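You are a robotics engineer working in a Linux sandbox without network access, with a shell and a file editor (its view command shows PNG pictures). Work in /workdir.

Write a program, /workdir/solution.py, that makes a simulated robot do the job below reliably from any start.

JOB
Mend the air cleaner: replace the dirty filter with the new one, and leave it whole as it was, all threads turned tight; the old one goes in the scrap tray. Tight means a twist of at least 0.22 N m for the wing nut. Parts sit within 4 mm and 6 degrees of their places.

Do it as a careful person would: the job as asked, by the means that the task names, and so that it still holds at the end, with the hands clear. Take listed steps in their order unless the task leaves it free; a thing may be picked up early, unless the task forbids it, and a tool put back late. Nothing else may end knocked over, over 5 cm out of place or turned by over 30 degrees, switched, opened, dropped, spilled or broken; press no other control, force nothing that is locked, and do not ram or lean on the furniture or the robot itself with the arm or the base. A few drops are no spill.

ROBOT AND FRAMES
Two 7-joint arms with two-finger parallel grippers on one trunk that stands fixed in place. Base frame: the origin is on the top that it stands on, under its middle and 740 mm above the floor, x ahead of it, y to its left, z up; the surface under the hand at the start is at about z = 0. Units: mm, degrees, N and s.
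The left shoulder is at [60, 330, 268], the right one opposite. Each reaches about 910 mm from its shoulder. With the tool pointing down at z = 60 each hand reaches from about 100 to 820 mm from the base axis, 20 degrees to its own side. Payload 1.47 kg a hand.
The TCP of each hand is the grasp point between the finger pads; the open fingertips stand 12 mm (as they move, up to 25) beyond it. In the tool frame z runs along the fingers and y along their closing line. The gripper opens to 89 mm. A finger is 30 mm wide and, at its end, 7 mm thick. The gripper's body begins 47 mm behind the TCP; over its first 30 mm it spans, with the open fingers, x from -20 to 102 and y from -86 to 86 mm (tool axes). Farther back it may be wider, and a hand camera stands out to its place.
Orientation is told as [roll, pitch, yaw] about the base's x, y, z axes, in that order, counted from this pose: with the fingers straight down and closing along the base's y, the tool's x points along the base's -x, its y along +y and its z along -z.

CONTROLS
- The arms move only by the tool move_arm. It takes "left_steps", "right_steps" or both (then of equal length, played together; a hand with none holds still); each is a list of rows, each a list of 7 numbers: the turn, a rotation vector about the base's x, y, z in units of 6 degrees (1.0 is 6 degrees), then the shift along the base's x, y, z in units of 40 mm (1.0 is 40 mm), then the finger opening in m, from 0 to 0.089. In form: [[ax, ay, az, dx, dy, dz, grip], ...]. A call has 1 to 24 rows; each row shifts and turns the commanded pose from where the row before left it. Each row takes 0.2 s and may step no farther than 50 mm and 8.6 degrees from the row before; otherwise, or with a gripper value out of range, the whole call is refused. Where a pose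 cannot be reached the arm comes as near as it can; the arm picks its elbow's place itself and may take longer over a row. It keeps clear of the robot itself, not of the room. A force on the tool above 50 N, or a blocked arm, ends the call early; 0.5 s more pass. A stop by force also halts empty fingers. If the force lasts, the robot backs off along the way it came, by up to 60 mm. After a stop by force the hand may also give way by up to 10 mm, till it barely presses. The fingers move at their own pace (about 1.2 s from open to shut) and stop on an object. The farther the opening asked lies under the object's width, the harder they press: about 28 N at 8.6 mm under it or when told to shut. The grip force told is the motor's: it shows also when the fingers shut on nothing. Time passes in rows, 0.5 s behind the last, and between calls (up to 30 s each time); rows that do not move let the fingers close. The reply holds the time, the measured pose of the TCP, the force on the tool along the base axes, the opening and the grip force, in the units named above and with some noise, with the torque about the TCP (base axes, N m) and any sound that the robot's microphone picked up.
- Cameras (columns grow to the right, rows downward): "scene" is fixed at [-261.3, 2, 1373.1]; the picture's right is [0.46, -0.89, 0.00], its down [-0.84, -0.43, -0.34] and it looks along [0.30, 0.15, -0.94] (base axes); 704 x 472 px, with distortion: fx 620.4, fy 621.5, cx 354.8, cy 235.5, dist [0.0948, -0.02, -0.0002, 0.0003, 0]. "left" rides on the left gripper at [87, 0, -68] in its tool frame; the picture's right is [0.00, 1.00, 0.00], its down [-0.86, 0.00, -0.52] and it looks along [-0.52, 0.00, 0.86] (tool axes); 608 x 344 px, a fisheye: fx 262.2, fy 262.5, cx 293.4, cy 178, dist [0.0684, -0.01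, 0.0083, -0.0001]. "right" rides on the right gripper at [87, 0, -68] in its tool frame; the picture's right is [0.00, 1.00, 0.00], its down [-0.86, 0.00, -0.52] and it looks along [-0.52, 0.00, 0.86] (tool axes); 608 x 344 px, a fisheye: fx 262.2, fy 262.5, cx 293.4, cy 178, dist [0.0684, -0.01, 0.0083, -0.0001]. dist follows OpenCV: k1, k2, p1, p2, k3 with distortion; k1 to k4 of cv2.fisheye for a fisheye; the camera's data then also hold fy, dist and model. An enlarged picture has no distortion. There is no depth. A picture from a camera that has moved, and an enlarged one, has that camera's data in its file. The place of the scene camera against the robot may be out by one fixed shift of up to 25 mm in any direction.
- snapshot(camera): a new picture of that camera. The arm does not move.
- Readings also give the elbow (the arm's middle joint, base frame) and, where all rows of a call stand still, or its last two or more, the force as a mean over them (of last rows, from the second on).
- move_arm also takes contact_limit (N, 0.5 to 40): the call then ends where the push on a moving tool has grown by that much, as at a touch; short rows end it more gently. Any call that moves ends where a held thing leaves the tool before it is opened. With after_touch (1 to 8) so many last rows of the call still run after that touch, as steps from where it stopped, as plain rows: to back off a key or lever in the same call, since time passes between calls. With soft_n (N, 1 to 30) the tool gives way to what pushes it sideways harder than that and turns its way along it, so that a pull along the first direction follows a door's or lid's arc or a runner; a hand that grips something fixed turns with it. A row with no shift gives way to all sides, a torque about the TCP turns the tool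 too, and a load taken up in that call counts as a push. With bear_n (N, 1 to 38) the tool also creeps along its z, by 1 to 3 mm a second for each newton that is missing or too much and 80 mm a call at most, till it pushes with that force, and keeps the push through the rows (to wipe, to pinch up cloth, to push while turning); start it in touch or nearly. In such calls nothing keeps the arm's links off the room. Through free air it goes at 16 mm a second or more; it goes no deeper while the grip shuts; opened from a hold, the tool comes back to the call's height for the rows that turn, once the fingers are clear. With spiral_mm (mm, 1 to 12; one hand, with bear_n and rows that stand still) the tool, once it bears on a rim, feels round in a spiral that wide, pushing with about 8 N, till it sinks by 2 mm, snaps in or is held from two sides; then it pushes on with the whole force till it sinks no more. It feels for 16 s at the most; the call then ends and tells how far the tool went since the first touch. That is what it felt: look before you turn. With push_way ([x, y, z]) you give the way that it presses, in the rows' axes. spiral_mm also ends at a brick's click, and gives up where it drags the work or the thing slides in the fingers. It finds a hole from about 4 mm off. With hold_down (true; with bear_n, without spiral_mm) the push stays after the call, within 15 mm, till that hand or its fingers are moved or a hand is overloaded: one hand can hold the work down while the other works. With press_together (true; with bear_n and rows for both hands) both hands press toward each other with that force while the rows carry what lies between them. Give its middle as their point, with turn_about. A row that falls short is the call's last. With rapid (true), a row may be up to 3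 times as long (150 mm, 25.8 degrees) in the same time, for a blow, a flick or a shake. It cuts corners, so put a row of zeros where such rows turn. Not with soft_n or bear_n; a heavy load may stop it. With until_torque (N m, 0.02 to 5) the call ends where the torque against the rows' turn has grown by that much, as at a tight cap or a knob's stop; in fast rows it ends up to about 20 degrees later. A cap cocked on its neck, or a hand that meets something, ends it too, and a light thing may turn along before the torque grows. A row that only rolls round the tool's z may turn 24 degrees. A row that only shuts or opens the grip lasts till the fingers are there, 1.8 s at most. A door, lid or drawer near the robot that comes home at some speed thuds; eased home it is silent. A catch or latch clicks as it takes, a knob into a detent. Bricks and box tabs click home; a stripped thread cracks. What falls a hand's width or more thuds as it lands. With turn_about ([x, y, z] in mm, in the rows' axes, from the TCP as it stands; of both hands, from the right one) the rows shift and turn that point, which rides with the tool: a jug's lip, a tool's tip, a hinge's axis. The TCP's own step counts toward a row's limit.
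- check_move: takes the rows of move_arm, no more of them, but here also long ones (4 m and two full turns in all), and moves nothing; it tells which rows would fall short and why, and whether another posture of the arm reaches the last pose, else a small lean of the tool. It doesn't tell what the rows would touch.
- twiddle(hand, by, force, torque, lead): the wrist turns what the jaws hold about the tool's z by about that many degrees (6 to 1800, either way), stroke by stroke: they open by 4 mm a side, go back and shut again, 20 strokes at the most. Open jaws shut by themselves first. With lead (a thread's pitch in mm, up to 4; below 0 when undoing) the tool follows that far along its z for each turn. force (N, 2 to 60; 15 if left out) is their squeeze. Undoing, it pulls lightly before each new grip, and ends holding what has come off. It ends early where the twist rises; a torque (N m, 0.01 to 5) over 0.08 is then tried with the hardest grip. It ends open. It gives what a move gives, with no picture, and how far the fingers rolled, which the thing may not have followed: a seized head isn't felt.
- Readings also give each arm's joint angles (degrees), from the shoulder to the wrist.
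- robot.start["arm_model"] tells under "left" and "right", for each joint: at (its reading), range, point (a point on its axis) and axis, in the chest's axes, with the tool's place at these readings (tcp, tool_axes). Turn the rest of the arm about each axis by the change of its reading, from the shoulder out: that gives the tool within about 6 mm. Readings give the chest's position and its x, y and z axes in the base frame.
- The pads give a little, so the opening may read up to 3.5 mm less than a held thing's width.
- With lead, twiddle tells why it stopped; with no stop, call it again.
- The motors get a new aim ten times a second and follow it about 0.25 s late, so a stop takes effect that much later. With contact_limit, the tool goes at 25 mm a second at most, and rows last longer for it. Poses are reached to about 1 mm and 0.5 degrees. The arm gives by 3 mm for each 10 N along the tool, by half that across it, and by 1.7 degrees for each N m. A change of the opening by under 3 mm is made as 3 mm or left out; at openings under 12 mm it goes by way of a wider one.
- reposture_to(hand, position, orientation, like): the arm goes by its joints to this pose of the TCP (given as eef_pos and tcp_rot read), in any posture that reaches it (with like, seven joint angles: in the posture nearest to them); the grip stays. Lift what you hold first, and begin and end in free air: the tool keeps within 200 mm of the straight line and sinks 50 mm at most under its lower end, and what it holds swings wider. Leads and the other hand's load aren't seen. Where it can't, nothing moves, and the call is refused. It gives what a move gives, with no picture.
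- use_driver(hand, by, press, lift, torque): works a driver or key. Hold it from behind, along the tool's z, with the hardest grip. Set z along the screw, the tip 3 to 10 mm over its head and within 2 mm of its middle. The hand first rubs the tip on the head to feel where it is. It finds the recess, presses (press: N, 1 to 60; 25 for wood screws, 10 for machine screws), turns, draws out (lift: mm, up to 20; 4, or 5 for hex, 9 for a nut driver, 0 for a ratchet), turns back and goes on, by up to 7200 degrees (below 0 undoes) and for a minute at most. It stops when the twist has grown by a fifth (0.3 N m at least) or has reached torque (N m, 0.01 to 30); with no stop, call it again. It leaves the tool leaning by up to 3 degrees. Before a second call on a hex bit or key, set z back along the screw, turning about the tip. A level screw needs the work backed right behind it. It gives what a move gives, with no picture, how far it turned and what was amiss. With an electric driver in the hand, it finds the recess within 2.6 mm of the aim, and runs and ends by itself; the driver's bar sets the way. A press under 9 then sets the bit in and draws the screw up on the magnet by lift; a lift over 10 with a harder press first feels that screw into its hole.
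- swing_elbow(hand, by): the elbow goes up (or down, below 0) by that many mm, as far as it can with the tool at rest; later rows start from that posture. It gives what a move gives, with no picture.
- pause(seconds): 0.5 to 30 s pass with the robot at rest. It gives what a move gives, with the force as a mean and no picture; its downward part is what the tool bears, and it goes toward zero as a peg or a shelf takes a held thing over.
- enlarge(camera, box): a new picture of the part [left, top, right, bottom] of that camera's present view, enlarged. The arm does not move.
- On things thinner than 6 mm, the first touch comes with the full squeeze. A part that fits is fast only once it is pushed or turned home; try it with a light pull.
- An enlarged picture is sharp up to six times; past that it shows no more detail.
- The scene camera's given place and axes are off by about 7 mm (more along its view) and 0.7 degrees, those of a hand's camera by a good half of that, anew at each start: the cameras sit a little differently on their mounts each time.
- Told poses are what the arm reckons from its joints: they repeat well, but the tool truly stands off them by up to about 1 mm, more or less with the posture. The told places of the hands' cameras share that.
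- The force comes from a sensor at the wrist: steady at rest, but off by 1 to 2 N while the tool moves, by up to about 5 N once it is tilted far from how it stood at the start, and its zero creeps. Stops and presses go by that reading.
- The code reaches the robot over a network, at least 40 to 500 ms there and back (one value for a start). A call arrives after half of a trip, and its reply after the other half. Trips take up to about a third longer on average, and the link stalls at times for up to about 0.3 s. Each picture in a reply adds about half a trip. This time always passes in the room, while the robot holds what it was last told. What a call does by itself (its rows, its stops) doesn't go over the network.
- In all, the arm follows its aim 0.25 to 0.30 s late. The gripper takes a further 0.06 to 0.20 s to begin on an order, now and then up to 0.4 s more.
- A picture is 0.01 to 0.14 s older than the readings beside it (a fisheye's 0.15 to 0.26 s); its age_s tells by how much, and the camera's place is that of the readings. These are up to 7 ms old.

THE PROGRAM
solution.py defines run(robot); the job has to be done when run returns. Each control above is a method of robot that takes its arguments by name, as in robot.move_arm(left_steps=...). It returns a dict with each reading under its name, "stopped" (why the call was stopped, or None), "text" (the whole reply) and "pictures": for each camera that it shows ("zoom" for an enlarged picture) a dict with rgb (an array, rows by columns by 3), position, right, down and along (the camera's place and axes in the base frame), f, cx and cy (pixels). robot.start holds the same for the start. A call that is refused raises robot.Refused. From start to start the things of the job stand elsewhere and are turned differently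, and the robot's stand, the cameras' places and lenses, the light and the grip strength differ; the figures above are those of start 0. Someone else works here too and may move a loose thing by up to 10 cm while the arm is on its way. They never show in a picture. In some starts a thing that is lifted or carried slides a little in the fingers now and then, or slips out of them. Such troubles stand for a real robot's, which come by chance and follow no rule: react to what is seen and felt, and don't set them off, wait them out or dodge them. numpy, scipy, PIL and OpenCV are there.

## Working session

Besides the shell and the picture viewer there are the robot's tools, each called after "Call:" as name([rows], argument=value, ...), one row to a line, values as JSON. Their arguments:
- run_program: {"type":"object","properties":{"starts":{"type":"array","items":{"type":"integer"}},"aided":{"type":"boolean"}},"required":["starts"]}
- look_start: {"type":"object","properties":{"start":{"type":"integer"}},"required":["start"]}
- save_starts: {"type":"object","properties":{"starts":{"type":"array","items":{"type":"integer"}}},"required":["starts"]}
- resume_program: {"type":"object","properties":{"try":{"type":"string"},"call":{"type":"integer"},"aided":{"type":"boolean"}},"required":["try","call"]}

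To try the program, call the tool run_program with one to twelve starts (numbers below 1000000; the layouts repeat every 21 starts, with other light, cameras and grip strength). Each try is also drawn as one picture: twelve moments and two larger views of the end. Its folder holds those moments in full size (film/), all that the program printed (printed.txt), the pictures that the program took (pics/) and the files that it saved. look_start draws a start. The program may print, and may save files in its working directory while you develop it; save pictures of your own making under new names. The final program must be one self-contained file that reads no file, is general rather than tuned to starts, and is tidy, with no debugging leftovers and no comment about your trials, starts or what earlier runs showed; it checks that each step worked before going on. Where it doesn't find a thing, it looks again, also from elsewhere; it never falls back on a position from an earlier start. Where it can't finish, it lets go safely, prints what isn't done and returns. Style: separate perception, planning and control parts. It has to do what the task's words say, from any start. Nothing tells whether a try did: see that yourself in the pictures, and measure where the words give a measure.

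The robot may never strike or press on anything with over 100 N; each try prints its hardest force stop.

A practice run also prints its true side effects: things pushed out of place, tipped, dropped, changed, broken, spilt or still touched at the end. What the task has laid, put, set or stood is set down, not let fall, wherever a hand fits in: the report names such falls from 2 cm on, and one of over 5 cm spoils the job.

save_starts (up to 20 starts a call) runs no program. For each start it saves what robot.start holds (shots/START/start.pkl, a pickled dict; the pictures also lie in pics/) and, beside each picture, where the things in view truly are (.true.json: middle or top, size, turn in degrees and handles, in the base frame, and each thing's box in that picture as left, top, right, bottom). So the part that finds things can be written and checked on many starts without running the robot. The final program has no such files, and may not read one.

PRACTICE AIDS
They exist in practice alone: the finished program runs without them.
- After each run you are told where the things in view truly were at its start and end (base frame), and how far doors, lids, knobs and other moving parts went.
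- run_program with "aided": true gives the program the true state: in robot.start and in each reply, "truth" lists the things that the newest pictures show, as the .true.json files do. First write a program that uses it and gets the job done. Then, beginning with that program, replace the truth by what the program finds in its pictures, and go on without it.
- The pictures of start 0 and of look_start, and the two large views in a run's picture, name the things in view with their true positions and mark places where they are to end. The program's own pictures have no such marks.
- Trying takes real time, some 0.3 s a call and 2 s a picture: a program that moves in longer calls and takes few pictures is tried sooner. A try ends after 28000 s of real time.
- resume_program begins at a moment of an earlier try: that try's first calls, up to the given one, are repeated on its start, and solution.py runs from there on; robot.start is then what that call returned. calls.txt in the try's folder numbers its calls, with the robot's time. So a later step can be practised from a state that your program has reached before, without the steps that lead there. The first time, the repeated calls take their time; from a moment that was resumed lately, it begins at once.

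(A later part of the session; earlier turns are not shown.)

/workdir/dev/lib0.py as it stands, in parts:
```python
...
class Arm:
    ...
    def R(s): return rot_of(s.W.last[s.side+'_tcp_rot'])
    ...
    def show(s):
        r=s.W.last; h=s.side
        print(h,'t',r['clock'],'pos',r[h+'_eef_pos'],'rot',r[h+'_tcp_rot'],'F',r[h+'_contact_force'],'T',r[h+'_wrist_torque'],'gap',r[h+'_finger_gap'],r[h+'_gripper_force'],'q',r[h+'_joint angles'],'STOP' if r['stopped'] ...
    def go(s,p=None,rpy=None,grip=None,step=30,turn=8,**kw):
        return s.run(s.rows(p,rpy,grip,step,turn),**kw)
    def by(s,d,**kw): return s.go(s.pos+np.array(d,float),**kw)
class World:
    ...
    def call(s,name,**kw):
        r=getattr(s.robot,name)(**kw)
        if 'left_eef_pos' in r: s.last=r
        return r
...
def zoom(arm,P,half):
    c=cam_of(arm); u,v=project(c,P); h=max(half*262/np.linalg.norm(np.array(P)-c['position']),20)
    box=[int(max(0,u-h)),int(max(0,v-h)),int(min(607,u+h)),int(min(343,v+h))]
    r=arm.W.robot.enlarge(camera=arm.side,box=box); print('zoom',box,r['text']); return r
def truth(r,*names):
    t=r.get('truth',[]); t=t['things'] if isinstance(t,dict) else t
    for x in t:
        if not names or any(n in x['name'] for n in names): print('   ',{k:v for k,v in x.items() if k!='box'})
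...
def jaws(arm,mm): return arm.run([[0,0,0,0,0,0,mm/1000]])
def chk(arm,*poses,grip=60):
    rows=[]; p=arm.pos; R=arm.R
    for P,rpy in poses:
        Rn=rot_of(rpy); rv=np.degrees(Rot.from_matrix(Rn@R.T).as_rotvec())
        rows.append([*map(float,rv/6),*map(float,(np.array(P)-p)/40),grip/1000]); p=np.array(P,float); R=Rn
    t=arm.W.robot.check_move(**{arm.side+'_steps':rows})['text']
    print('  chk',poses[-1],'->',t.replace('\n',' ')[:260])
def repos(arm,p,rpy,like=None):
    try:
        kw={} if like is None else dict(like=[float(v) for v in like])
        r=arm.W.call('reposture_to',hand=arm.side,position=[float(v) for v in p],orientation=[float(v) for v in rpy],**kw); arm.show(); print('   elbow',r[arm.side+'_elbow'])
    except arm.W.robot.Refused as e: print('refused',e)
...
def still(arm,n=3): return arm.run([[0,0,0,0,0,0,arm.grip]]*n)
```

View /workdir/dev/v.png

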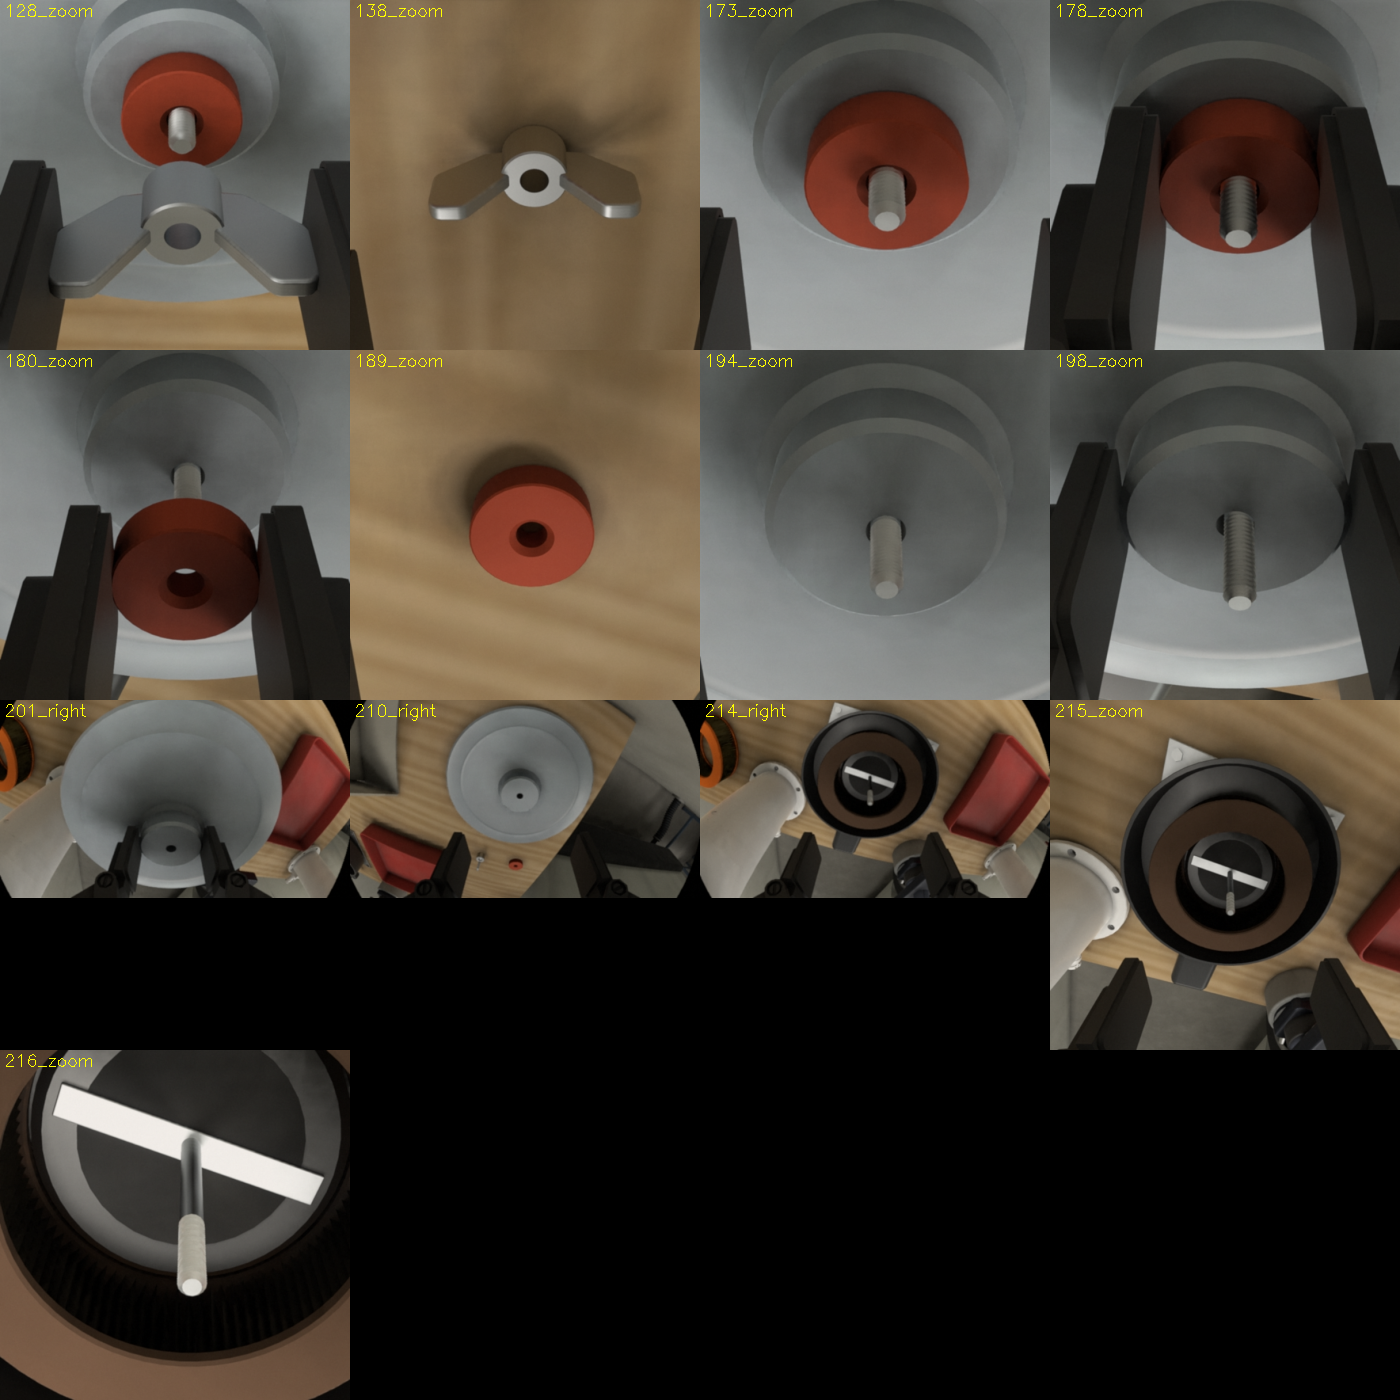

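```bash
cd /workdir; cat runs/010*/printed.txt | grep '^right' | sed 's/rot \[[^,]*,[^,]*,\([^]]*\)\] F.*q \[/yaw \1 q [/; s/STOP.*//' | awk 'NR<5 || NR>30' | awk 'NR%2==0' | cut -c1-160; cp runs/010*/film.png dev/v.png
```

```text
right t 152.9 pos [340.3, -270.1, 60.1] yaw  -90.0 q [3.6, -15.8, 9.6, 165.5, 5.4, 30.1, -81.8]   
right t 156.2 pos [339.8, -269.6, 30.3] yaw  -90.1 q [3.0, -8.2, 10.1, 165.9, 4.0, 22.5, -80.7] 
right t 198.8 pos [419.8, -280.1, 24.3] yaw  -90.1 q [0.2, 5.6, 7.3, 150.9, -1.4, 23.8, -81.1]   
right t 201.4 pos [420.3, -279.8, 39.3] yaw  -90.1 q [0.2, 2.7, 7.6, 150.7, -0.5, 26.8, -81.7]   
right t 206.7 pos [200.5, 100.1, 159.3] yaw  -160.0 q [10.6, 3.9, 61.9, 126.6, -4.2, 52.0, 55.0]   
right t 210.0 pos [156.9, 169.5, 112.7] yaw  -159.9 q [28.5, 25.3, 54.5, 116.7, -26.6, 50.7, 77.6]   
right t 213.1 pos [156.9, 169.4, 112.8] yaw  -159.9 q [28.5, 25.2, 54.5, 116.8, -26.6, 50.7, 77.6]   
right t 217.7 pos [300.6, -49.8, 160.5] yaw  -160.0 q [2.1, -19.9, 45.7, 142.8, 17.9, 53.0, 14.9]   
right t 221.6 pos [340.7, -338.5, 33.0] yaw  -159.7 q [-17.0, -10.3, 17.3, 166.9, 8.1, 23.3, -27.7]   
right t 225.3 pos [341.2, -339.1, 26.7] yaw  -159.8 q [-17.5, -8.4, 17.3, 166.9, 7.3, 21.5, -27.3]   
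right t 227.9 pos [339.7, -339.1, 66.9] yaw  -159.8 q [-15.6, -19.1, 15.8, 166.2, 9.8, 32.8, -29.1]   
right t 233.3 pos [200.7, 99.9, 160.3] yaw  -160.1 q [-29.3, -8.3, 99.6, 126.8, 10.4, 52.2, 44.1]   
right t 237.1 pos [157.9, 169.9, 99.2] yaw  -160.2 q [-48.6, -29.3, 123.0, 116.5, 32.2, 51.0, 36.7]   
right t 239.8 pos [157.7, 170.0, 99.3] yaw  -160.2 q [-48.6, -29.3, 122.9, 116.5, 32.2, 51.0, 36.7]   
right t 244.7 pos [157.6, 170.5, 164.1] yaw  -160.2 q [-42.8, -23.6, 115.4, 113.0, 25.3, 58.8, 41.1]   
right t 250.4 pos [500.2, -289.4, 120.6] yaw  -159.7 q [-76.0, 45.6, 89.7, 127.9, -52.4, 64.3, 22.7]   
right t 254.3 pos [499.7, -289.6, 44.6] yaw  -160.2 q [-68.6, 48.6, 76.3, 129.9, -61.6, 55.6, 27.5] 
right t 257.1 pos [499.7, -289.6, 44.6] yaw  -160.2 q [-68.6, 48.6, 76.3, 129.9, -61.6, 55.6, 27.5]   
right t 261.1 pos [329.6, -98.9, 179.8] yaw  -160.2 q [-73.2, 39.1, 120.3, 141.9, -36.9, 65.6, 51.3]   
```

View /workdir/dev/v.png

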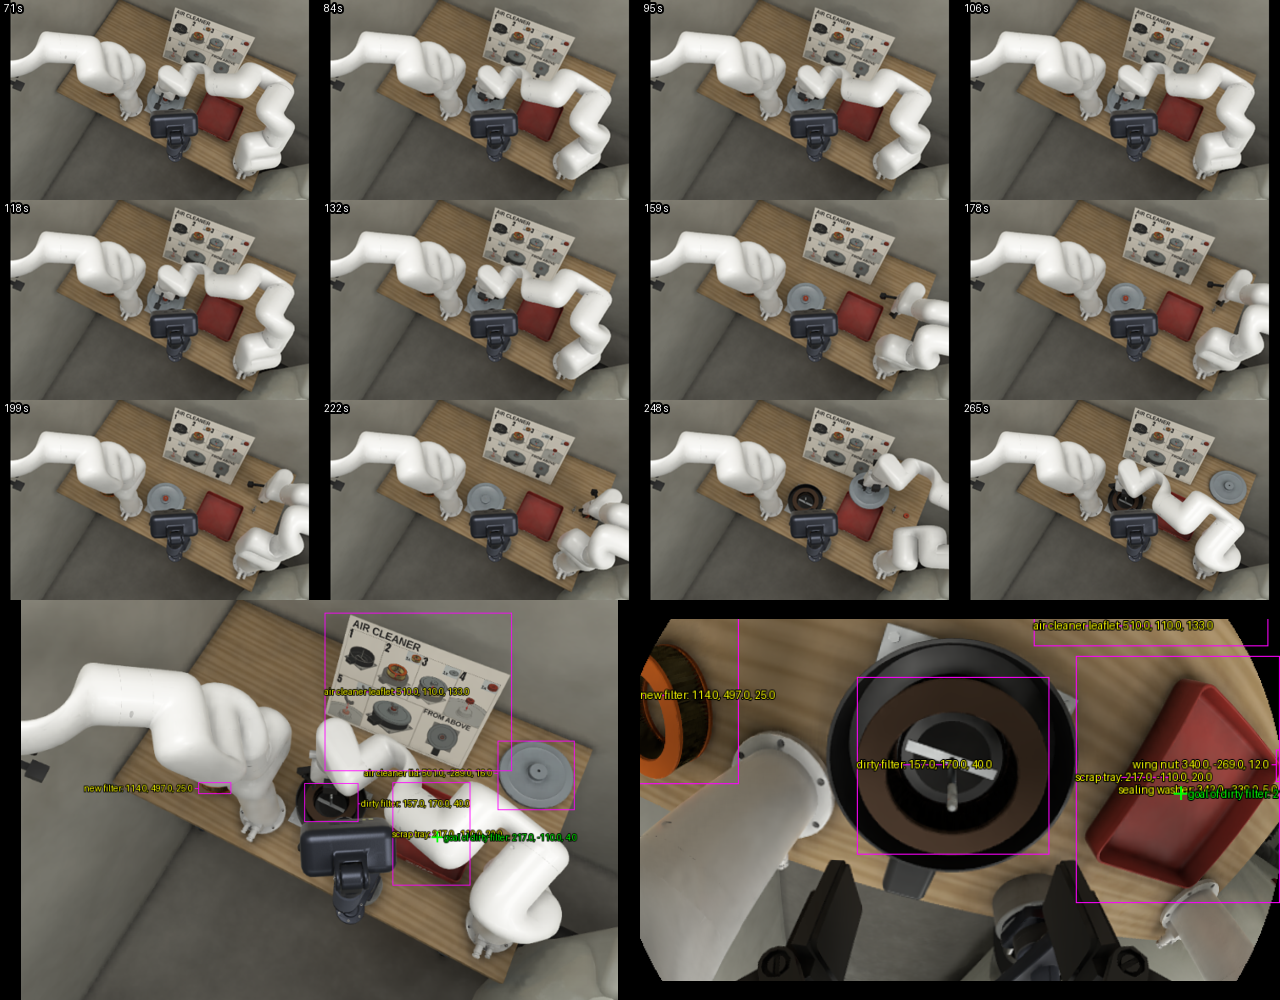

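```bash
cd /workdir; cat > dev/e9.py <<'E'
def run(robot):
    W=World(robot); R=W.R; L=W.L
    R.go([280,60,230],[0,0,-160])
    r=W.call('swing_elbow',hand='right',by=100); R.show(); print(r['right_elbow'],r['text'][-400:])
    repos(R,[280,60,230],[0,0,-160],[60,0,0,115,0,65,40])
    r=W.call('swing_elbow',hand='right',by=100); R.show(); print(r['right_elbow'])
    R.go([157,170,180],[0,0,-180],grip=42)
    r=W.call('swing_elbow',hand='right',by=100); R.show(); print(r['right_elbow'])
    R.go([157,170-59,110],[0,0,-180])
    robot.snapshot(camera='right')
    R.go([157,170-59,65],[0,0,-180],contact_limit=5); jaws(R,0); still(R)
    robot.snapshot(camera='right')
    R.by([0,0,105],contact_limit=10); still(R)
    r=robot.snapshot(camera='right'); truth(r,'filter')
    R.go([217,-110-59,170],[0,0,-180]);R.go([217,-110-59,70],[0,0,-180])
    r=R.by([0,0,-24],step=1,contact_limit=3); still(R)
    jaws(R,45); R.by([0,0,80]); r=robot.snapshot(camera='right'); truth(r,'filter')
    R.go([230,0,180],[0,0,-180]);R.go([157,170,160],[0,0,-180])
    zoom(R,[157,170,50],130)
    R.go([230,170,120],[0,-25,-180])
    zoom(R,[157,170,40],70)
    R.go([300,-50,250],[0,0,-180])
    L.go([100,600,400],[0,0,60])
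    repos(L,[114,560,200],[0,0,-90],[-77,-40,0,150,0,70,13])
    robot.snapshot(camera='left')
    for y in (0,-90,-180):
        chk(L,((114,556,50),[0,0,y]))
E
cat dev/lib0.py dev/e9.py > solution.py
```

```text
(no output)
```

Call:
resume_program(try="010_start0", call=178, aided=true)

```text
start 0: the program ran to its end; ended at 316 s after 34 calls; force stops 0; side effects: none; picture: runs/011_start0/film.png
truly, at the start (base frame, mm): new filter middle [114.0, 497.0, 25.0], turned -4.0 degrees; air cleaner lid middle [157.0, 170.0, 71.0], turned -90.0 degrees; sealing washer middle [157.0, 170.0, 91.0], turned -90.0 degrees; wing nut middle [157.0, 170.0, 107.0], turned -90.0 degrees; cleaner scrap top [217.0, -110.0, 4.0], turned -90.0 degrees; air cleaner leaflet middle [510.0, 110.0, 133.0], turned -88.0 degrees; scrap tray middle [217.0, -110.0, 20.0], turned -90.0 degrees
truly, at the end (base frame, mm): new filter middle [114.0, 497.0, 25.0], turned -4.0 degrees; air cleaner lid middle [501.0, -289.0, 16.0], turned -90.0 degrees; sealing washer middle [342.0, -339.0, 5.0], turned -89.0 degrees; wing nut middle [340.0, -269.0, 12.0], turned -179.0 degrees; dirty filter middle [218.0, -111.0, 29.0], turned -90.0 degrees; cleaner scrap top [217.0, -110.0, 4.0], turned -90.0 degrees; scrap tray middle [217.0, -110.0, 20.0], turned -90.0 degrees; air cleaner leaflet middle [510.0, 110.0, 133.0], turned -88.0 degrees
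 -7.7, 38.4, 50.9]   
right t 295.2 pos [217.8, -168.5, 64.7] rot [0.0, -0.1, 179.9] F [0.2, 0.4, -1.0] T [-0.01, -0.08, -0.01] gap 23.5 28.0 q [51.6, -32.9, -8.6, 176.6, -7.7, 36.4, 50.7] STOP stopped in row 9 (right hand): the force on the tool changed by as much as was asked; the commanded pose now lies on the row's line, as far along as the tool got 
right t 296.5 pos [217.6, -168.5, 64.9] rot [-0.1, 0.1, 179.9] F [-0.5, 0.0, 0.1] T [-0.07, 0.13, 0.01] gap 23.5 27.9 q [51.5, -33.2, -8.5, 176.8, -7.8, 36.3, 50.8]   
right t 297.7 pos [217.6, -168.5, 64.8] rot [-0.1, 0.1, 179.9] F [-0.1, 0.2, -0.4] T [-0.02, -0.01, -0.01] gap 44.7 0.0 q [51.5, -33.2, -8.5, 176.8, -7.8, 36.3, 50.8]   
right t 299.1 pos [217.5, -169.2, 145.4] rot [-0.3, 0.2, 180.0] F [0.1, 0.4, -0.7] T [-0.04, 0.01, -0.01] gap 45.2 0.0 q [51.4, -49.2, -6.4, 169.6, -5.6, 59.1, 50.2]   
    {'name': 'new filter', 'centre': [114.0, 497.0, 25.0], 'size': [138.0, 138.0, 50.0], 'yaw': -4.0, 'tilt': 0, 'foot_top_z': [0.0, 50.0]}
    {'name': 'dirty filter', 'centre': [218.0, -111.0, 29.0], 'size': [138.0, 138.0, 50.0], 'yaw': -90.0, 'tilt': 0, 'foot_top_z': [4.0, 54.0]}
right t 301.1 pos [229.6, 1.0, 179.3] rot [0.2, 0.0, 180.0] F [-0.1, 0.4, -0.5] T [-0.04, -0.02, -0.01] gap 44.7 0.0 q [59.9, -15.2, 2.9, 141.1, 0.8, 54.3, 62.3]   
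right t 303.2 pos [157.1, 169.7, 160.0] rot [0.2, 0.1, 180.0] F [0.4, 0.5, 0.0] T [-0.05, 0.05, -0.01] gap 45.2 0.2 q [66.6, 12.0, 13.1, 114.1, -3.5, 54.5, 81.6]   
zoom [120, 0, 464, 326] 1.33 times; it has an f, cx and cy of its own
right t 305.1 pos [229.9, 169.3, 120.2] rot [-0.4, -25.1, 180.0] F [0.6, -0.3, -1.0] T [0.05, 0.16, -0.03] gap 44.7 0.0 q [53.2, 26.3, 10.7, 101.3, 19.6, 65.4, 53.2]   
zoom [205, 106, 381, 282] 3.20 times; it has an f, cx and cy of its own
right t 308.0 pos [300.2, -50.3, 249.9] rot [0.1, 0.0, -180.0] F [-0.1, 0.2, -0.5] T [-0.03, -0.02, 0.0] gap 44.7 0.0 q [44.8, -20.4, 4.1, 133.6, 1.5, 66.8, 48.0]   
left t 311.2 pos [100.5, 598.9, 400.3] rot [-0.2, 0.0, 59.9] F [0.1, 0.1, -0.2] T [-0.01, 0.02, -0.01] gap 88.7 0.1 q [-73.5, -37.5, -4.9, 121.0, -2.8, 96.4, 162.3]   
left t 314.9 pos [114.0, 560.3, 199.8] rot [-0.1, 0.1, -89.9] F [0.2, 0.0, 0.0] T [0.0, 0.02, -0.01] gap 88.7 0.0 q [-70.2, -49.3, -5.7, 160.5, -4.7, 68.7, 17.8]   
   elbow [-8.9, 154.9, 499.0]
  chk ((114, 556, 50), [0, 0, 0]) -> every row is in reach
  chk ((114, 556, 50), [0, 0, -90]) -> every row is in reach
  chk ((114, 556, 50), [0, 0, -180]) -> every row is in reach
```

```bash
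cd /workdir; cat runs/011*/printed.txt | sed 's/STOP.*/STOP/' | cut -c1-200 | head -24; python3 dev/m.py 011 c=3 w=460; tail -2 runs/011*/calls.txt
```

```text
right t 266.5 pos [279.7, 59.8, 230.3] rot [-0.3, 0.2, -159.7] F [-0.1, 0.1, -0.7] T [-0.01, -0.01, -0.01] gap 80.3 0.0 q [-43.3, 15.1, 108.9, 121.1, -15.8, 64.4, 52.7]   
right t 267.7 pos [280.2, 59.6, 230.0] rot [-0.1, 0.1, -159.7] F [0.2, 0.1, -0.6] T [-0.01, 0.03, -0.01] gap 80.3 0.0 q [-55.7, 9.0, 119.0, 121.2, -8.9, 63.3, 47.3]   
[109.8, -321.1, 561.0]  -159.7]
right_contact_force: [0.2, 0.1, -0.6]
right_wrist_torque: [-0.01, 0.03, -0.01]
right_finger_gap: 80.3
right_gripper_force: 0.0
right_joint angles: [-55.7, 9.0, 119.0, 121.2, -8.9, 63.3, 47.3]
right_elbow: [109.8, -321.1, 561.0]
right hand out of reach, approached as far as the arm can: row 1
chest position: [-0.1, 0.0, 267.8]
chest axes: [[1.0, 0.0, 0.0], [0.0, 1.0, 0.0], [0.0, 0.0, 1.0]]
right t 271.1 pos [280.0, 60.2, 230.1] rot [0.0, 0.0, -159.9] F [0.1, 0.1, -0.5] T [0.0, 0.01, -0.01] gap 80.3 0.1 q [53.8, -4.0, 6.6, 121.1, 0.5, 63.0, 40.0]   
   elbow [73.9, -300.9, 564.0]
right t 272.0 pos [279.9, 60.2, 229.8] rot [0.1, 0.0, -159.8] F [0.1, 0.2, -0.4] T [-0.02, 0.01, -0.01] gap 80.3 0.0 q [53.8, -4.0, 6.6, 121.1, 0.5, 63.0, 40.0]   
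[73.9, -300.9, 564.0]
right t 273.9 pos [157.4, 169.8, 180.2] rot [0.2, 0.0, 179.6] F [-0.2, 0.0, -0.5] T [0.03, -0.02, -0.01] gap 42.3 0.0 q [69.1, 10.4, 10.4, 112.4, -2.2, 57.6, 81.0]   
right t 274.9 pos [156.9, 169.7, 180.3] rot [0.2, -0.1, 179.7] F [0.0, 0.1, -0.6] T [-0.01, 0.0, -0.01] gap 42.3 0.1 q [69.1, 10.4, 10.5, 112.5, -2.2, 57.5, 80.9]   
[87.9, -230.2, 547.0]
right t 276.4 pos [156.8, 110.7, 110.5] rot [-0.5, 0.2, 179.8] F [0.0, 0.1, -0.4] T [-0.01, 0.0, -0.02] gap 42.3 0.0 q [67.3, 6.1, 10.4, 131.0, -1.7, 42.5, 79.1]   
right t 279.1 pos [157.0, 111.2, 75.6] rot [0.3, 0.0, -179.7] F [0.0, -0.8, 1.4] T [-0.1, 0.01, -0.01] gap 42.3 0.5 q [67.3, 10.8, 10.3, 131.6, -3.3, 38.0, 79.8] STOP
right t 280.8 pos [157.2, 110.9, 75.8] rot [0.0, -0.1, -179.7] F [0.0, 0.2, 0.2] T [-0.02, -0.02, -0.03] gap 23.5 28.3 q [67.1, 10.7, 10.4, 131.8, -2.9, 37.7, 79.4]   
right t 282.1 pos [157.2, 110.9, 75.8] rot [0.0, -0.1, -179.8] F [-0.2, -0.3, 0.8] T [0.03, 0.12, 0.04] gap 23.5 28.0 q [67.2, 10.7, 10.4, 131.8, -2.9, 37.8, 79.4]   
right t 287.1 pos [157.2, 110.5, 181.1] rot [0.2, -0.1, -179.7] F [-0.2, 0.2, -2.1] T [-0.1, -0.02, -0.01] gap 23.5 27.9 q [66.0, -0.3, 11.6, 125.3, 0.1, 55.2, 77.2]   
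/workdir/runs/011_start0 8
211 315.4 s check_move
212 315.7 s check_move
```

View /workdir/dev/v.png

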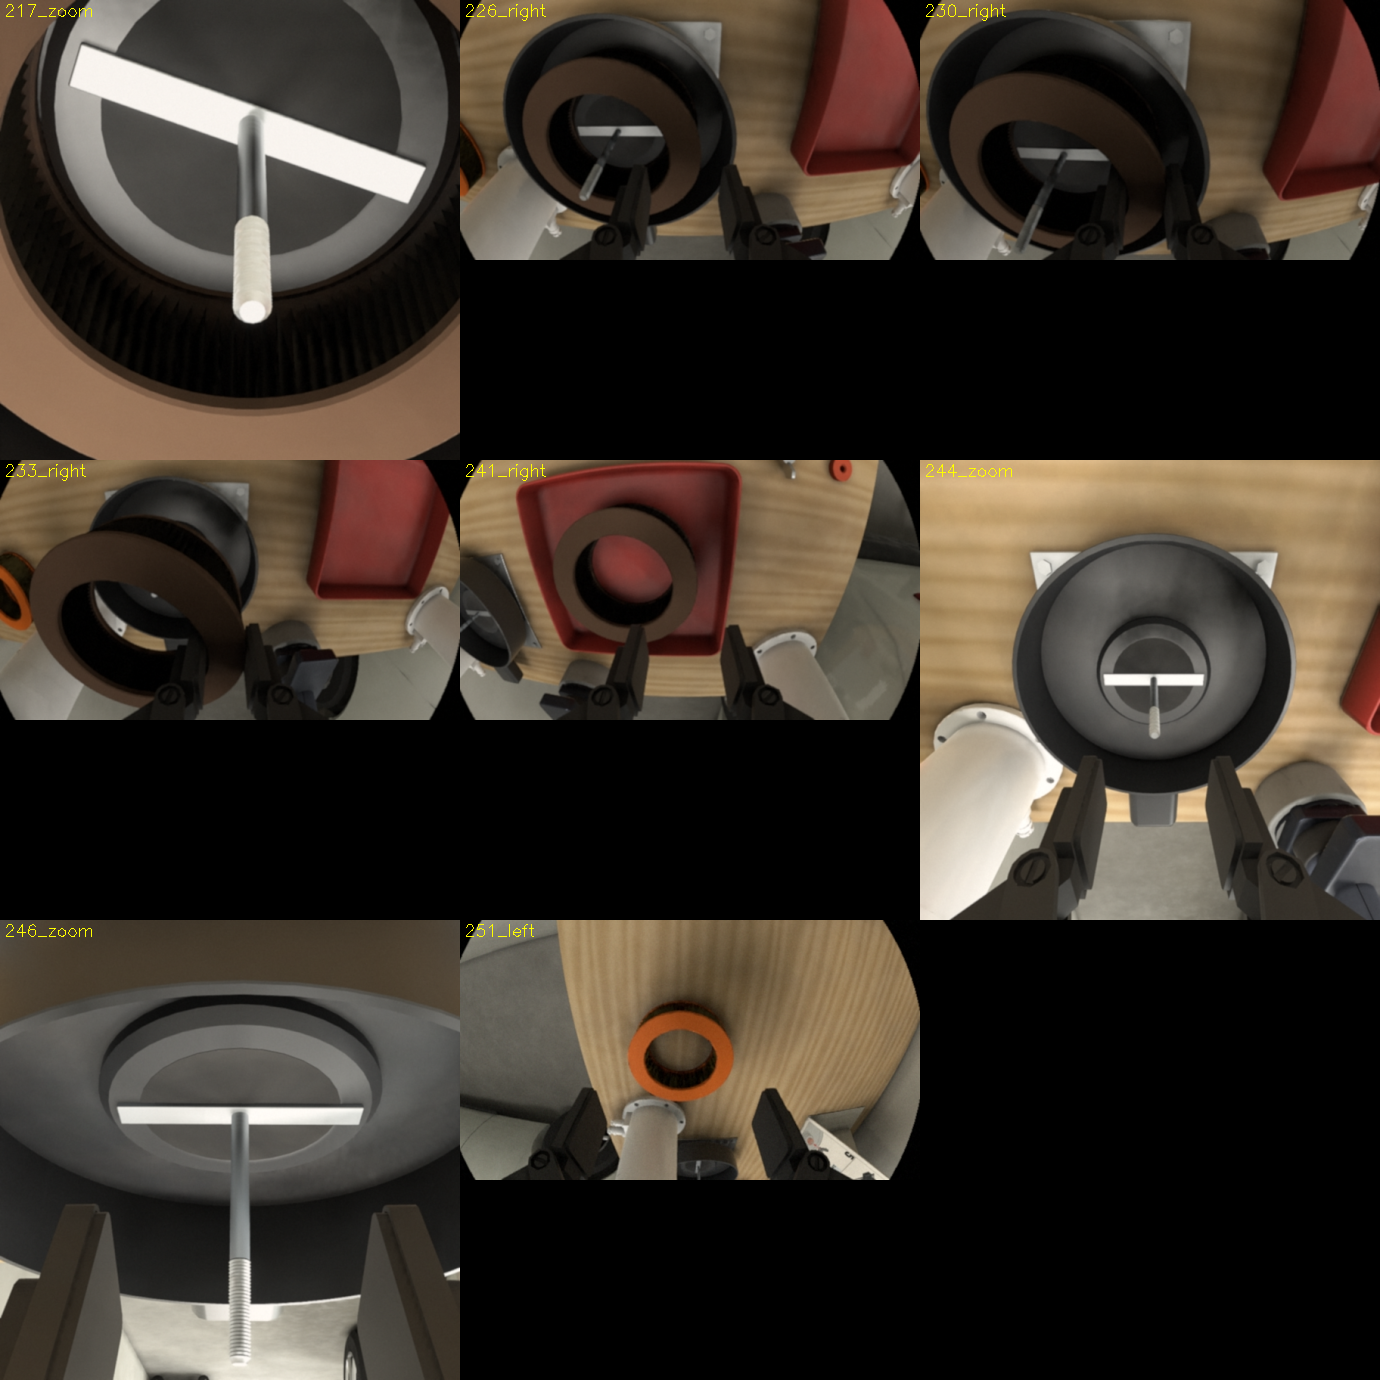

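```bash
cd /workdir; cat > dev/e10.py <<'E'
def run(robot):
    W=World(robot); R=W.R; L=W.L
    R.go([400,-280,250],[0,0,-180])
    B=np.array([60,330.]); F=np.array([114,497.]); C=np.array([157,170.])
    def pol(az,r,z): return [B[0]+r*np.cos(np.radians(az)),B[1]+r*np.sin(np.radians(az)),z]
    az=np.degrees(np.arctan2(*(F-B)[::-1])); r=np.linalg.norm(F-B)+57.5
    L.go(pol(az,r,100),[0,0,az-90],grip=40); robot.snapshot(camera='left')
    L.go(pol(az,r,60),[0,0,az-90],contact_limit=5); jaws(L,0)
    L.by([0,0,120]); still(L); t=robot.snapshot(camera='left'); truth(t,'new')
    az2=np.degrees(np.arctan2(*(C-B)[::-1])); r2=np.linalg.norm(C-B)+57.5
    for a in np.linspace(az,az2,6)[1:]: L.go(pol(a,260 if a!=az2 else r2,180),[0,0,a-90])
    t=robot.snapshot(camera='left'); truth(t,'new')
    L.go(pol(az2,r2,100),[0,0,az2-90],contact_limit=5)
    t=robot.snapshot(camera='left'); truth(t,'new')
    L.by([0,0,-30],step=1.5,contact_limit=4); still(L)
    jaws(L,34); t=robot.snapshot(camera='left'); truth(t,'new')
    L.by([0,0,110]); t=robot.snapshot(camera='left'); truth(t,'new')
    for a,rr,z in ((-30,290,260),(10,330,380),(60,330,500),(100,330,550),(135,370,550)): L.go(pol(a,rr,z),[0,0,a-90])
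    R.go([500,-289,110],[0,0,-180],grip=64); zoom(R,[501,-289,31],40)
    R.go([501,-289,46],[0,0,-180],contact_limit=5); jaws(R,0);zoom(R,[501,-289,31],40)
    R.by([0,0,120]); R.go([330,-200,170],[0,0,-180]); R.go([220,0,170],[0,0,-180]); R.go([157,170,165],[0,0,-180])
    t=robot.snapshot(camera='right'); truth(t,'lid')
    R.go([157,170,135],[0,0,-180],contact_limit=4)
    R.by([0,0,-40],step=2,contact_limit=4); still(R)
    t=zoom(R,[157,170,86],40); truth(t,'lid')
E
cat dev/lib0.py dev/e10.py > solution.py
```

```text
(no output)
```

Call:
resume_program(try="011_start0", call=212, aided=true)

```text
start 0: the program ran to its end; ended at 384 s after 41 calls; force stops 0; side effects: cleaner lid is still touched; picture: runs/012_start0/film.png
truly, at the start (base frame, mm): new filter middle [114.0, 497.0, 25.0], turned -4.0 degrees; air cleaner lid middle [157.0, 170.0, 71.0], turned -90.0 degrees; sealing washer middle [157.0, 170.0, 91.0], turned -90.0 degrees; wing nut middle [157.0, 170.0, 107.0], turned -90.0 degrees; cleaner scrap top [217.0, -110.0, 4.0], turned -90.0 degrees; air cleaner leaflet middle [510.0, 110.0, 133.0], turned -88.0 degrees; scrap tray middle [217.0, -110.0, 20.0], turned -90.0 degrees
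truly, at the end (base frame, mm): new filter middle [158.0, 170.0, 40.0], turned -134.0 degrees; air cleaner lid middle [157.0, 170.0, 71.0], turned -90.0 degrees; sealing washer middle [342.0, -339.0, 5.0], turned -89.0 degrees; wing nut middle [340.0, -269.0, 12.0], turned -179.0 degrees; dirty filter middle [218.0, -111.0, 29.0], turned -90.0 degrees; cleaner scrap top [217.0, -110.0, 4.0], turned -90.0 degrees; scrap tray middle [217.0, -110.0, 20.0], turned -90.0 degrees; air cleaner leaflet middle [510.0, 110.0, 133.0], turned -88.0 degrees
.2 pos [-200.7, 590.9, 550.6] rot [0.5, 0.0, 45.1] F [0.4, 0.2, -0.2] T [-0.01, 0.06, -0.01] gap 33.6 0.1 q [-86.7, -6.8, -41.4, 66.0, -5.2, 118.5, 94.6]   
right t 362.0 pos [500.8, -288.9, 109.8] rot [0.0, -0.1, 180.0] F [0.5, -0.3, -0.3] T [0.04, 0.07, 0.0] gap 64.1 0.0 q [32.7, 5.6, -27.5, 132.2, 3.7, 43.0, 2.6]   
zoom [232, 113, 355, 236] 4.79 times; it has an f, cx and cy of its own
right t 365.5 pos [500.1, -289.2, 45.7] rot [0.0, 0.0, 180.0] F [0.1, 0.0, -0.6] T [0.01, 0.03, 0.01] gap 64.1 0.1 q [30.4, 14.6, -24.5, 134.4, 11.1, 32.8, -2.7]   
right t 367.4 pos [500.8, -289.0, 46.0] rot [0.1, -0.1, 179.9] F [-0.3, 0.3, -0.1] T [-0.33, 0.1, -0.1] gap 47.3 28.1 q [30.4, 14.7, -24.5, 134.2, 11.0, 32.9, -2.6]   
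zoom [206, 160, 380, 334] 3.06 times; it has an f, cx and cy of its own
right t 369.2 pos [500.5, -288.6, 166.6] rot [0.1, -0.1, 179.9] F [0.1, 0.1, -3.1] T [0.0, 0.03, -0.01] gap 47.3 27.8 q [31.9, -0.9, -26.4, 128.5, -0.6, 52.4, 5.9]   
right t 371.3 pos [329.1, -200.0, 169.8] rot [0.1, -0.1, 180.0] F [-0.1, 0.2, -3.1] T [-0.01, 0.01, 0.0] gap 47.3 27.7 q [38.7, -31.1, -12.5, 154.9, -7.8, 56.0, 32.3]   
right t 373.7 pos [220.4, 0.1, 169.0] rot [-0.1, 0.3, 179.9] F [0.2, 0.3, -3.0] T [-0.02, 0.03, -0.01] gap 47.3 27.6 q [54.1, -15.8, 9.9, 143.4, 3.1, 52.1, 61.8]   
right t 375.8 pos [157.1, 170.6, 165.9] rot [-0.2, 0.0, -179.8] F [0.3, 0.2, -3.1] T [-0.01, 0.06, 0.0] gap 47.3 27.4 q [60.3, 11.8, 19.8, 113.8, -4.9, 55.0, 82.3]   
    {'name': 'air cleaner lid', 'centre': [157.0, 171.0, 135.0], 'size': [199.0, 199.0, 31.0], 'yaw': -90.0, 'tilt': 0, 'foot_top_z': [119.0, 151.0]}
right t 378.0 pos [157.6, 169.1, 134.2] rot [-0.2, 0.0, -179.8] F [0.2, 0.3, -3.0] T [-0.03, 0.03, 0.0] gap 47.3 27.2 q [60.4, 14.3, 19.5, 116.3, -6.1, 50.2, 83.1]   
right t 382.5 pos [157.1, 169.0, 100.7] rot [0.0, 0.0, -179.8] F [0.1, 0.0, -2.2] T [0.03, 0.01, 0.0] gap 47.3 27.2 q [60.9, 17.7, 18.9, 117.9, -7.9, 45.7, 84.3] STOP stopped in row 20 (right hand): the force on the tool changed by as much as was asked; the commanded pose now lies on the row's line, as far along as the tool got 
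right t 383.8 pos [157.2, 169.3, 100.8] rot [0.1, -0.1, -179.8] F [0.1, 0.0, -3.0] T [0.01, 0.02, 0.0] gap 47.3 27.4 q [60.9, 17.7, 18.9, 117.7, -7.9, 45.8, 84.3]   
zoom [204, 161, 378, 335] 3.05 times; it has an f, cx and cy of its own
    {'name': 'air cleaner lid', 'centre': [157.0, 170.0, 71.0], 'size': [199.0, 199.0, 31.0], 'yaw': -90.0, 'tilt': 0, 'foot_top_z': [55.0, 86.0]}
```

```bash
cd /workdir; cat runs/012*/printed.txt | sed 's/STOP.*/STOP/' | cut -c1-200 | head -24; python3 dev/m.py 012 c=3 w=460; tail -2 runs/012*/calls.txt
```

```text
right t 318.2 pos [400.8, -279.9, 249.2] rot [-0.1, -0.1, -180.0] F [0.0, 0.2, -0.7] T [-0.02, 0.01, -0.01] gap 44.7 0.1 q [32.7, -27.2, -21.1, 137.5, -10.0, 68.5, 17.5]   
left t 320.7 pos [132.4, 550.9, 100.4] rot [0.1, 0.1, -18.2] F [0.3, 0.0, -0.3] T [0.0, 0.04, -0.01] gap 39.7 0.1 q [-81.9, -40.0, 12.8, 172.9, 11.1, 46.8, 82.2]   
left t 323.2 pos [131.6, 551.3, 59.9] rot [0.0, 0.1, -17.8] F [0.3, 0.0, -0.1] T [0.01, 0.04, -0.01] gap 39.7 0.1 q [-81.9, -29.7, 13.8, 175.5, 12.1, 34.0, 82.3]   
left t 324.7 pos [131.7, 551.4, 60.1] rot [0.1, 0.0, -17.8] F [0.0, -0.2, 1.3] T [-0.06, 0.12, 0.02] gap 24.4 27.6 q [-81.9, -29.7, 13.7, 175.5, 12.1, 34.0, 82.3]   
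left t 326.2 pos [130.6, 551.1, 178.7] rot [0.0, -0.2, -17.8] F [0.4, 0.0, -1.7] T [0.07, 0.05, -0.03] gap 24.4 28.1 q [-83.7, -49.9, 10.6, 163.9, 9.2, 65.8, 81.7]   
left t 327.5 pos [130.7, 551.4, 179.8] rot [0.2, -0.2, -17.8] F [0.5, 0.1, -1.4] T [0.07, 0.05, -0.02] gap 24.4 28.1 q [-83.7, -50.1, 10.6, 163.8, 9.1, 65.8, 81.6]   
    {'name': 'new filter', 'centre': [113.0, 496.0, 145.0], 'size': [138.0, 138.0, 50.0], 'yaw': -5.0, 'tilt': 0, 'foot_top_z': [119.0, 170.0]}
left t 329.2 pos [242.1, 516.2, 179.6] rot [-0.1, -0.1, -44.4] F [0.2, -0.3, -1.4] T [0.08, 0.0, -0.03] gap 24.4 28.7 q [-67.8, -43.5, 20.8, 159.3, 16.0, 63.4, 75.9]   
left t 330.7 pos [304.8, 417.6, 180.1] rot [0.1, 0.2, -70.2] F [0.6, -0.1, -1.3] T [0.03, 0.02, -0.02] gap 24.4 28.0 q [-50.0, -46.5, 28.3, 159.0, 22.0, 65.4, 70.6]   
left t 332.1 pos [317.4, 301.6, 179.9] rot [0.0, -0.2, -96.2] F [0.5, 0.2, -1.3] T [-0.02, 0.01, 0.0] gap 24.4 28.0 q [-32.5, -50.4, 35.3, 158.5, 28.8, 68.8, 64.3]   
left t 333.6 pos [279.3, 189.9, 179.5] rot [-0.4, 0.2, -122.7] F [0.5, -0.1, -1.5] T [-0.02, 0.02, -0.01] gap 24.4 28.2 q [-14.6, -54.6, 42.1, 157.3, 34.6, 72.7, 58.5]   
left t 335.1 pos [186.8, 121.3, 180.9] rot [0.2, 0.1, -148.6] F [0.5, 0.3, -1.6] T [-0.1, 0.04, 0.0] gap 24.4 28.0 q [6.4, -64.4, 44.6, 159.0, 40.0, 79.8, 52.6]   
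    {'name': 'new filter', 'centre': [158.0, 171.0, 140.0], 'size': [138.0, 138.0, 50.0], 'yaw': -134.0, 'tilt': 1, 'foot_top_z': [114.0, 166.0]}
left t 339.2 pos [186.8, 121.0, 99.5] rot [0.2, -0.2, -148.6] F [0.3, 0.3, -1.4] T [-0.09, 0.01, -0.01] gap 24.4 28.5 q [7.7, -56.7, 57.7, 167.1, 52.1, 64.2, 51.1]   
    {'name': 'new filter', 'centre': [158.0, 171.0, 59.0], 'size': [138.0, 138.0, 50.0], 'yaw': -134.0, 'tilt': 1, 'foot_top_z': [33.0, 86.0]}
left t 343.5 pos [187.2, 120.4, 80.3] rot [-0.3, -0.1, -148.6] F [0.2, 0.1, -1.5] T [-0.07, 0.01, -0.01] gap 24.4 27.7 q [10.1, -48.1, 58.4, 168.3, 50.7, 55.2, 53.8] STOP
left t 344.8 pos [187.2, 120.1, 80.6] rot [-0.3, -0.1, -148.6] F [0.4, 0.1, -1.5] T [-0.07, 0.03, -0.01] gap 24.4 28.0 q [10.1, -48.2, 58.4, 168.3, 50.7, 55.3, 53.8]   
left t 346.1 pos [187.2, 120.3, 80.5] rot [0.2, -0.1, -148.6] F [0.4, 0.0, -0.3] T [0.02, 0.06, -0.01] gap 33.6 0.0 q [10.7, -48.5, 58.2, 168.7, 51.1, 55.0, 53.6]   
    {'name': 'new filter', 'centre': [158.0, 170.0, 40.0], 'size': [138.0, 138.0, 50.0], 'yaw': -134.0, 'tilt': 0, 'foot_top_z': [15.0, 65.0]}
left t 347.9 pos [187.0, 120.5, 190.4] rot [0.3, -0.1, -148.6] F [0.4, 0.1, -0.5] T [-0.01, 0.07, -0.01] gap 33.6 0.0 q [10.7, -61.1, 40.4, 158.3, 35.7, 78.1, 56.2]   
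    {'name': 'new filter', 'centre': [158.0, 170.0, 40.0], 'size': [138.0, 138.0, 50.0], 'yaw': -134.0, 'tilt': 0, 'foot_top_z': [15.0, 65.0]}
left t 350.1 pos [311.6, 185.2, 260.0] rot [-0.4, -0.1, -120.4] F [0.5, 0.0, -0.2] T [0.01, 0.08, -0.01] gap 33.6 0.1 q [-13.8, -45.6, 33.2, 142.8, 23.4, 79.2, 65.6]   
left t 352.6 pos [385.2, 387.8, 379.7] rot [0.2, 0.0, -80.0] F [0.5, 0.0, -0.3] T [0.01, 0.08, -0.02] gap 33.6 0.1 q [-37.7, -30.0, 19.5, 118.0, 9.6, 90.3, 79.4]   
left t 355.5 pos [224.5, 615.2, 499.9] rot [-0.1, -0.3, -29.8] F [0.1, 0.4, -0.2] T [-0.04, 0.02, -0.01] gap 33.6 0.0 q [-56.8, -18.8, -2.4, 89.9, -0.5, 109.1, 91.0]   
/workdir/runs/012_start0 10
252 383.8 s move_arm
253 384.0 s enlarge
```

View /workdir/dev/v.png

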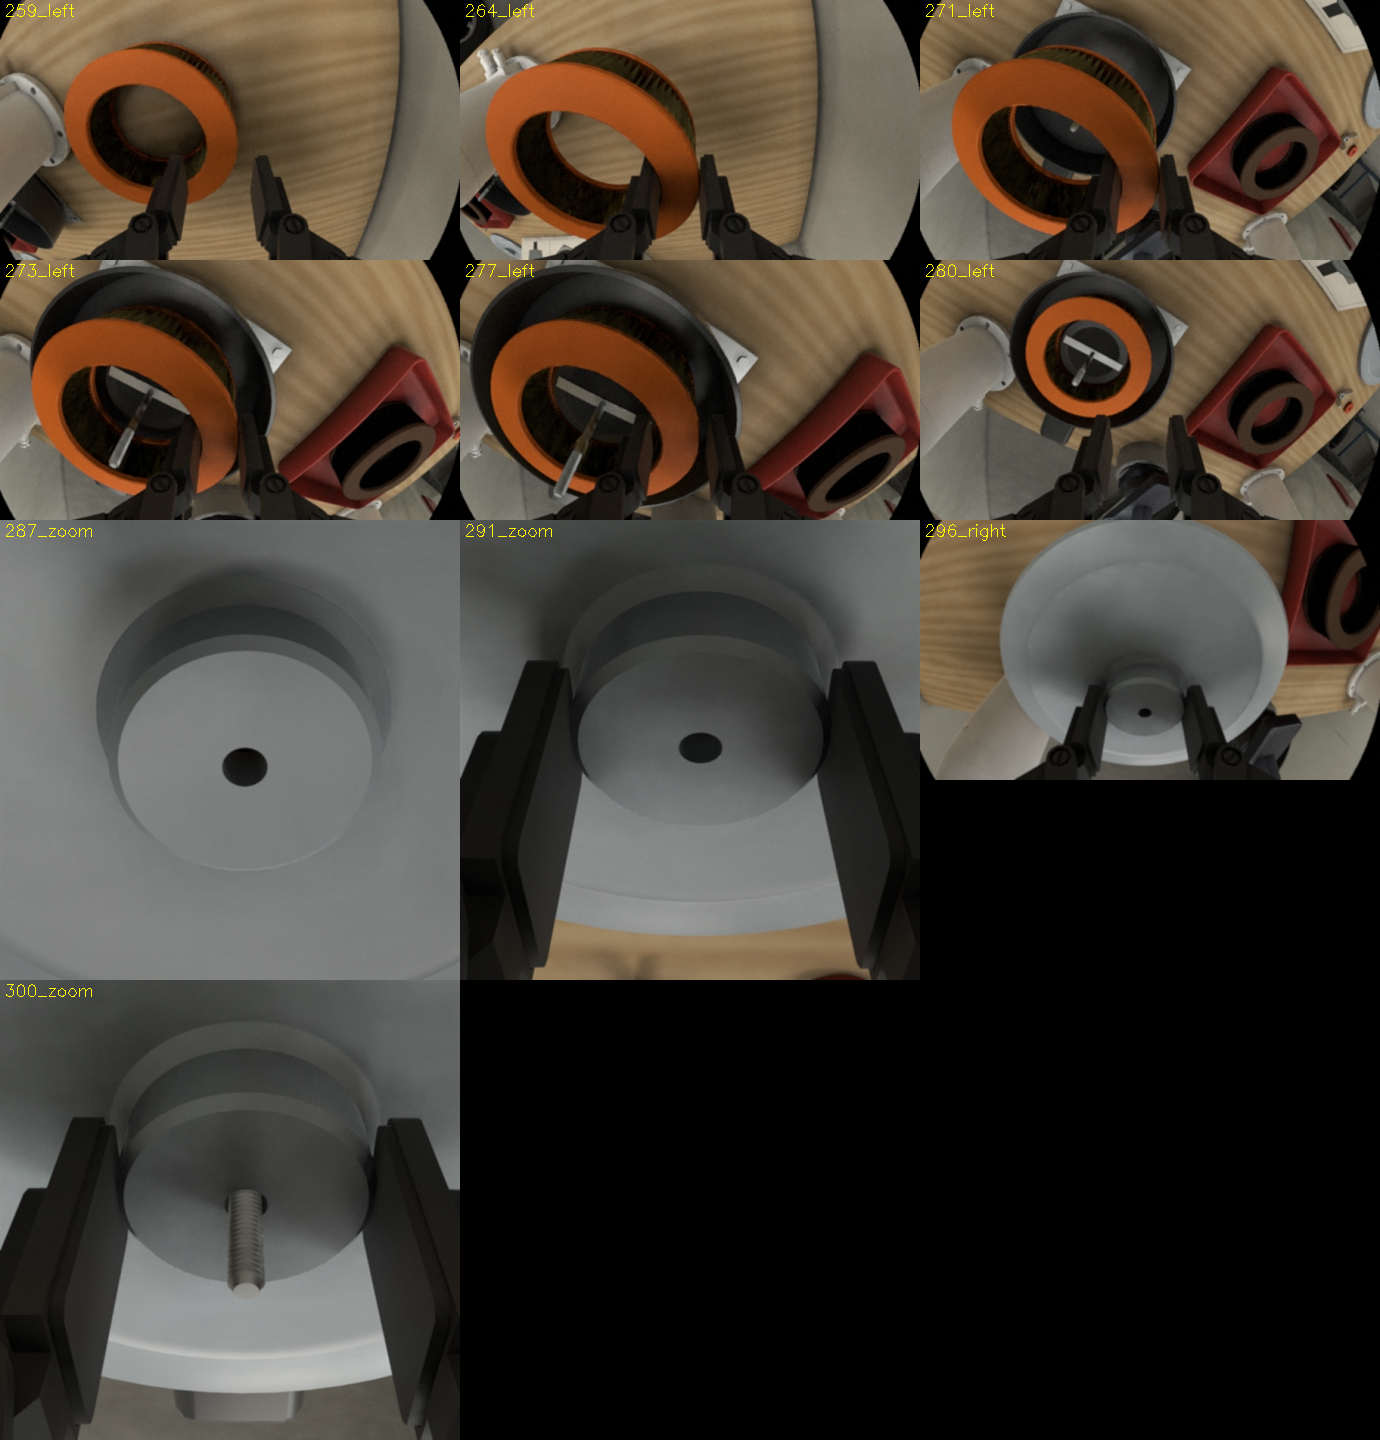

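```bash
cd /workdir; cat > dev/e11.py <<'E'
def run(robot):
    W=World(robot); R=W.R; L=W.L
    jaws(R,64); R.by([0,0,60]); R.go([300,-100,160],[0,0,-180],grip=44)
    R.go([342,-339,70],[0,0,-180]); R.go([342,-339,27],[0,0,-180],contact_limit=4); jaws(R,0)
    t=zoom(R,[342,-339,9],30); truth(t,'wash')
    R.by([0,0,120]); R.go([230,0,150],[0,0,-180])
    repos(R,[230,0,150],[0,0,-180],[63,-18,0,145,0,50,63])
    R.go([157,170,140],[0,0,-180])
    t=zoom(R,[157,170,110],30); truth(t,'wash')
    R.by([0,0,-32],step=1.5,contact_limit=3); still(R)
    t=zoom(R,[157,170,95],30); truth(t,'wash')
    jaws(R,40); R.by([0,0,40]); R.go([300,-100,160],[0,0,-180],grip=62)
    R.go([340,-269,70],[0,0,-89]); R.go([340,-269,28],[0,0,-89],contact_limit=4); jaws(R,0)
    t=zoom(R,[340,-269,12],35); truth(t,'nut')
    R.by([0,0,120]); R.go([230,0,150],[0,0,-20])
    repos(R,[230,0,150],[0,0,0],[63,-18,0,145,0,50,-117])
    R.go([157,170,145],[0,0,0])
    t=zoom(R,[157,170,112],35); truth(t,'nut')
E
cat dev/lib0.py dev/e11.py > solution.py
```

```text
(no output)
```

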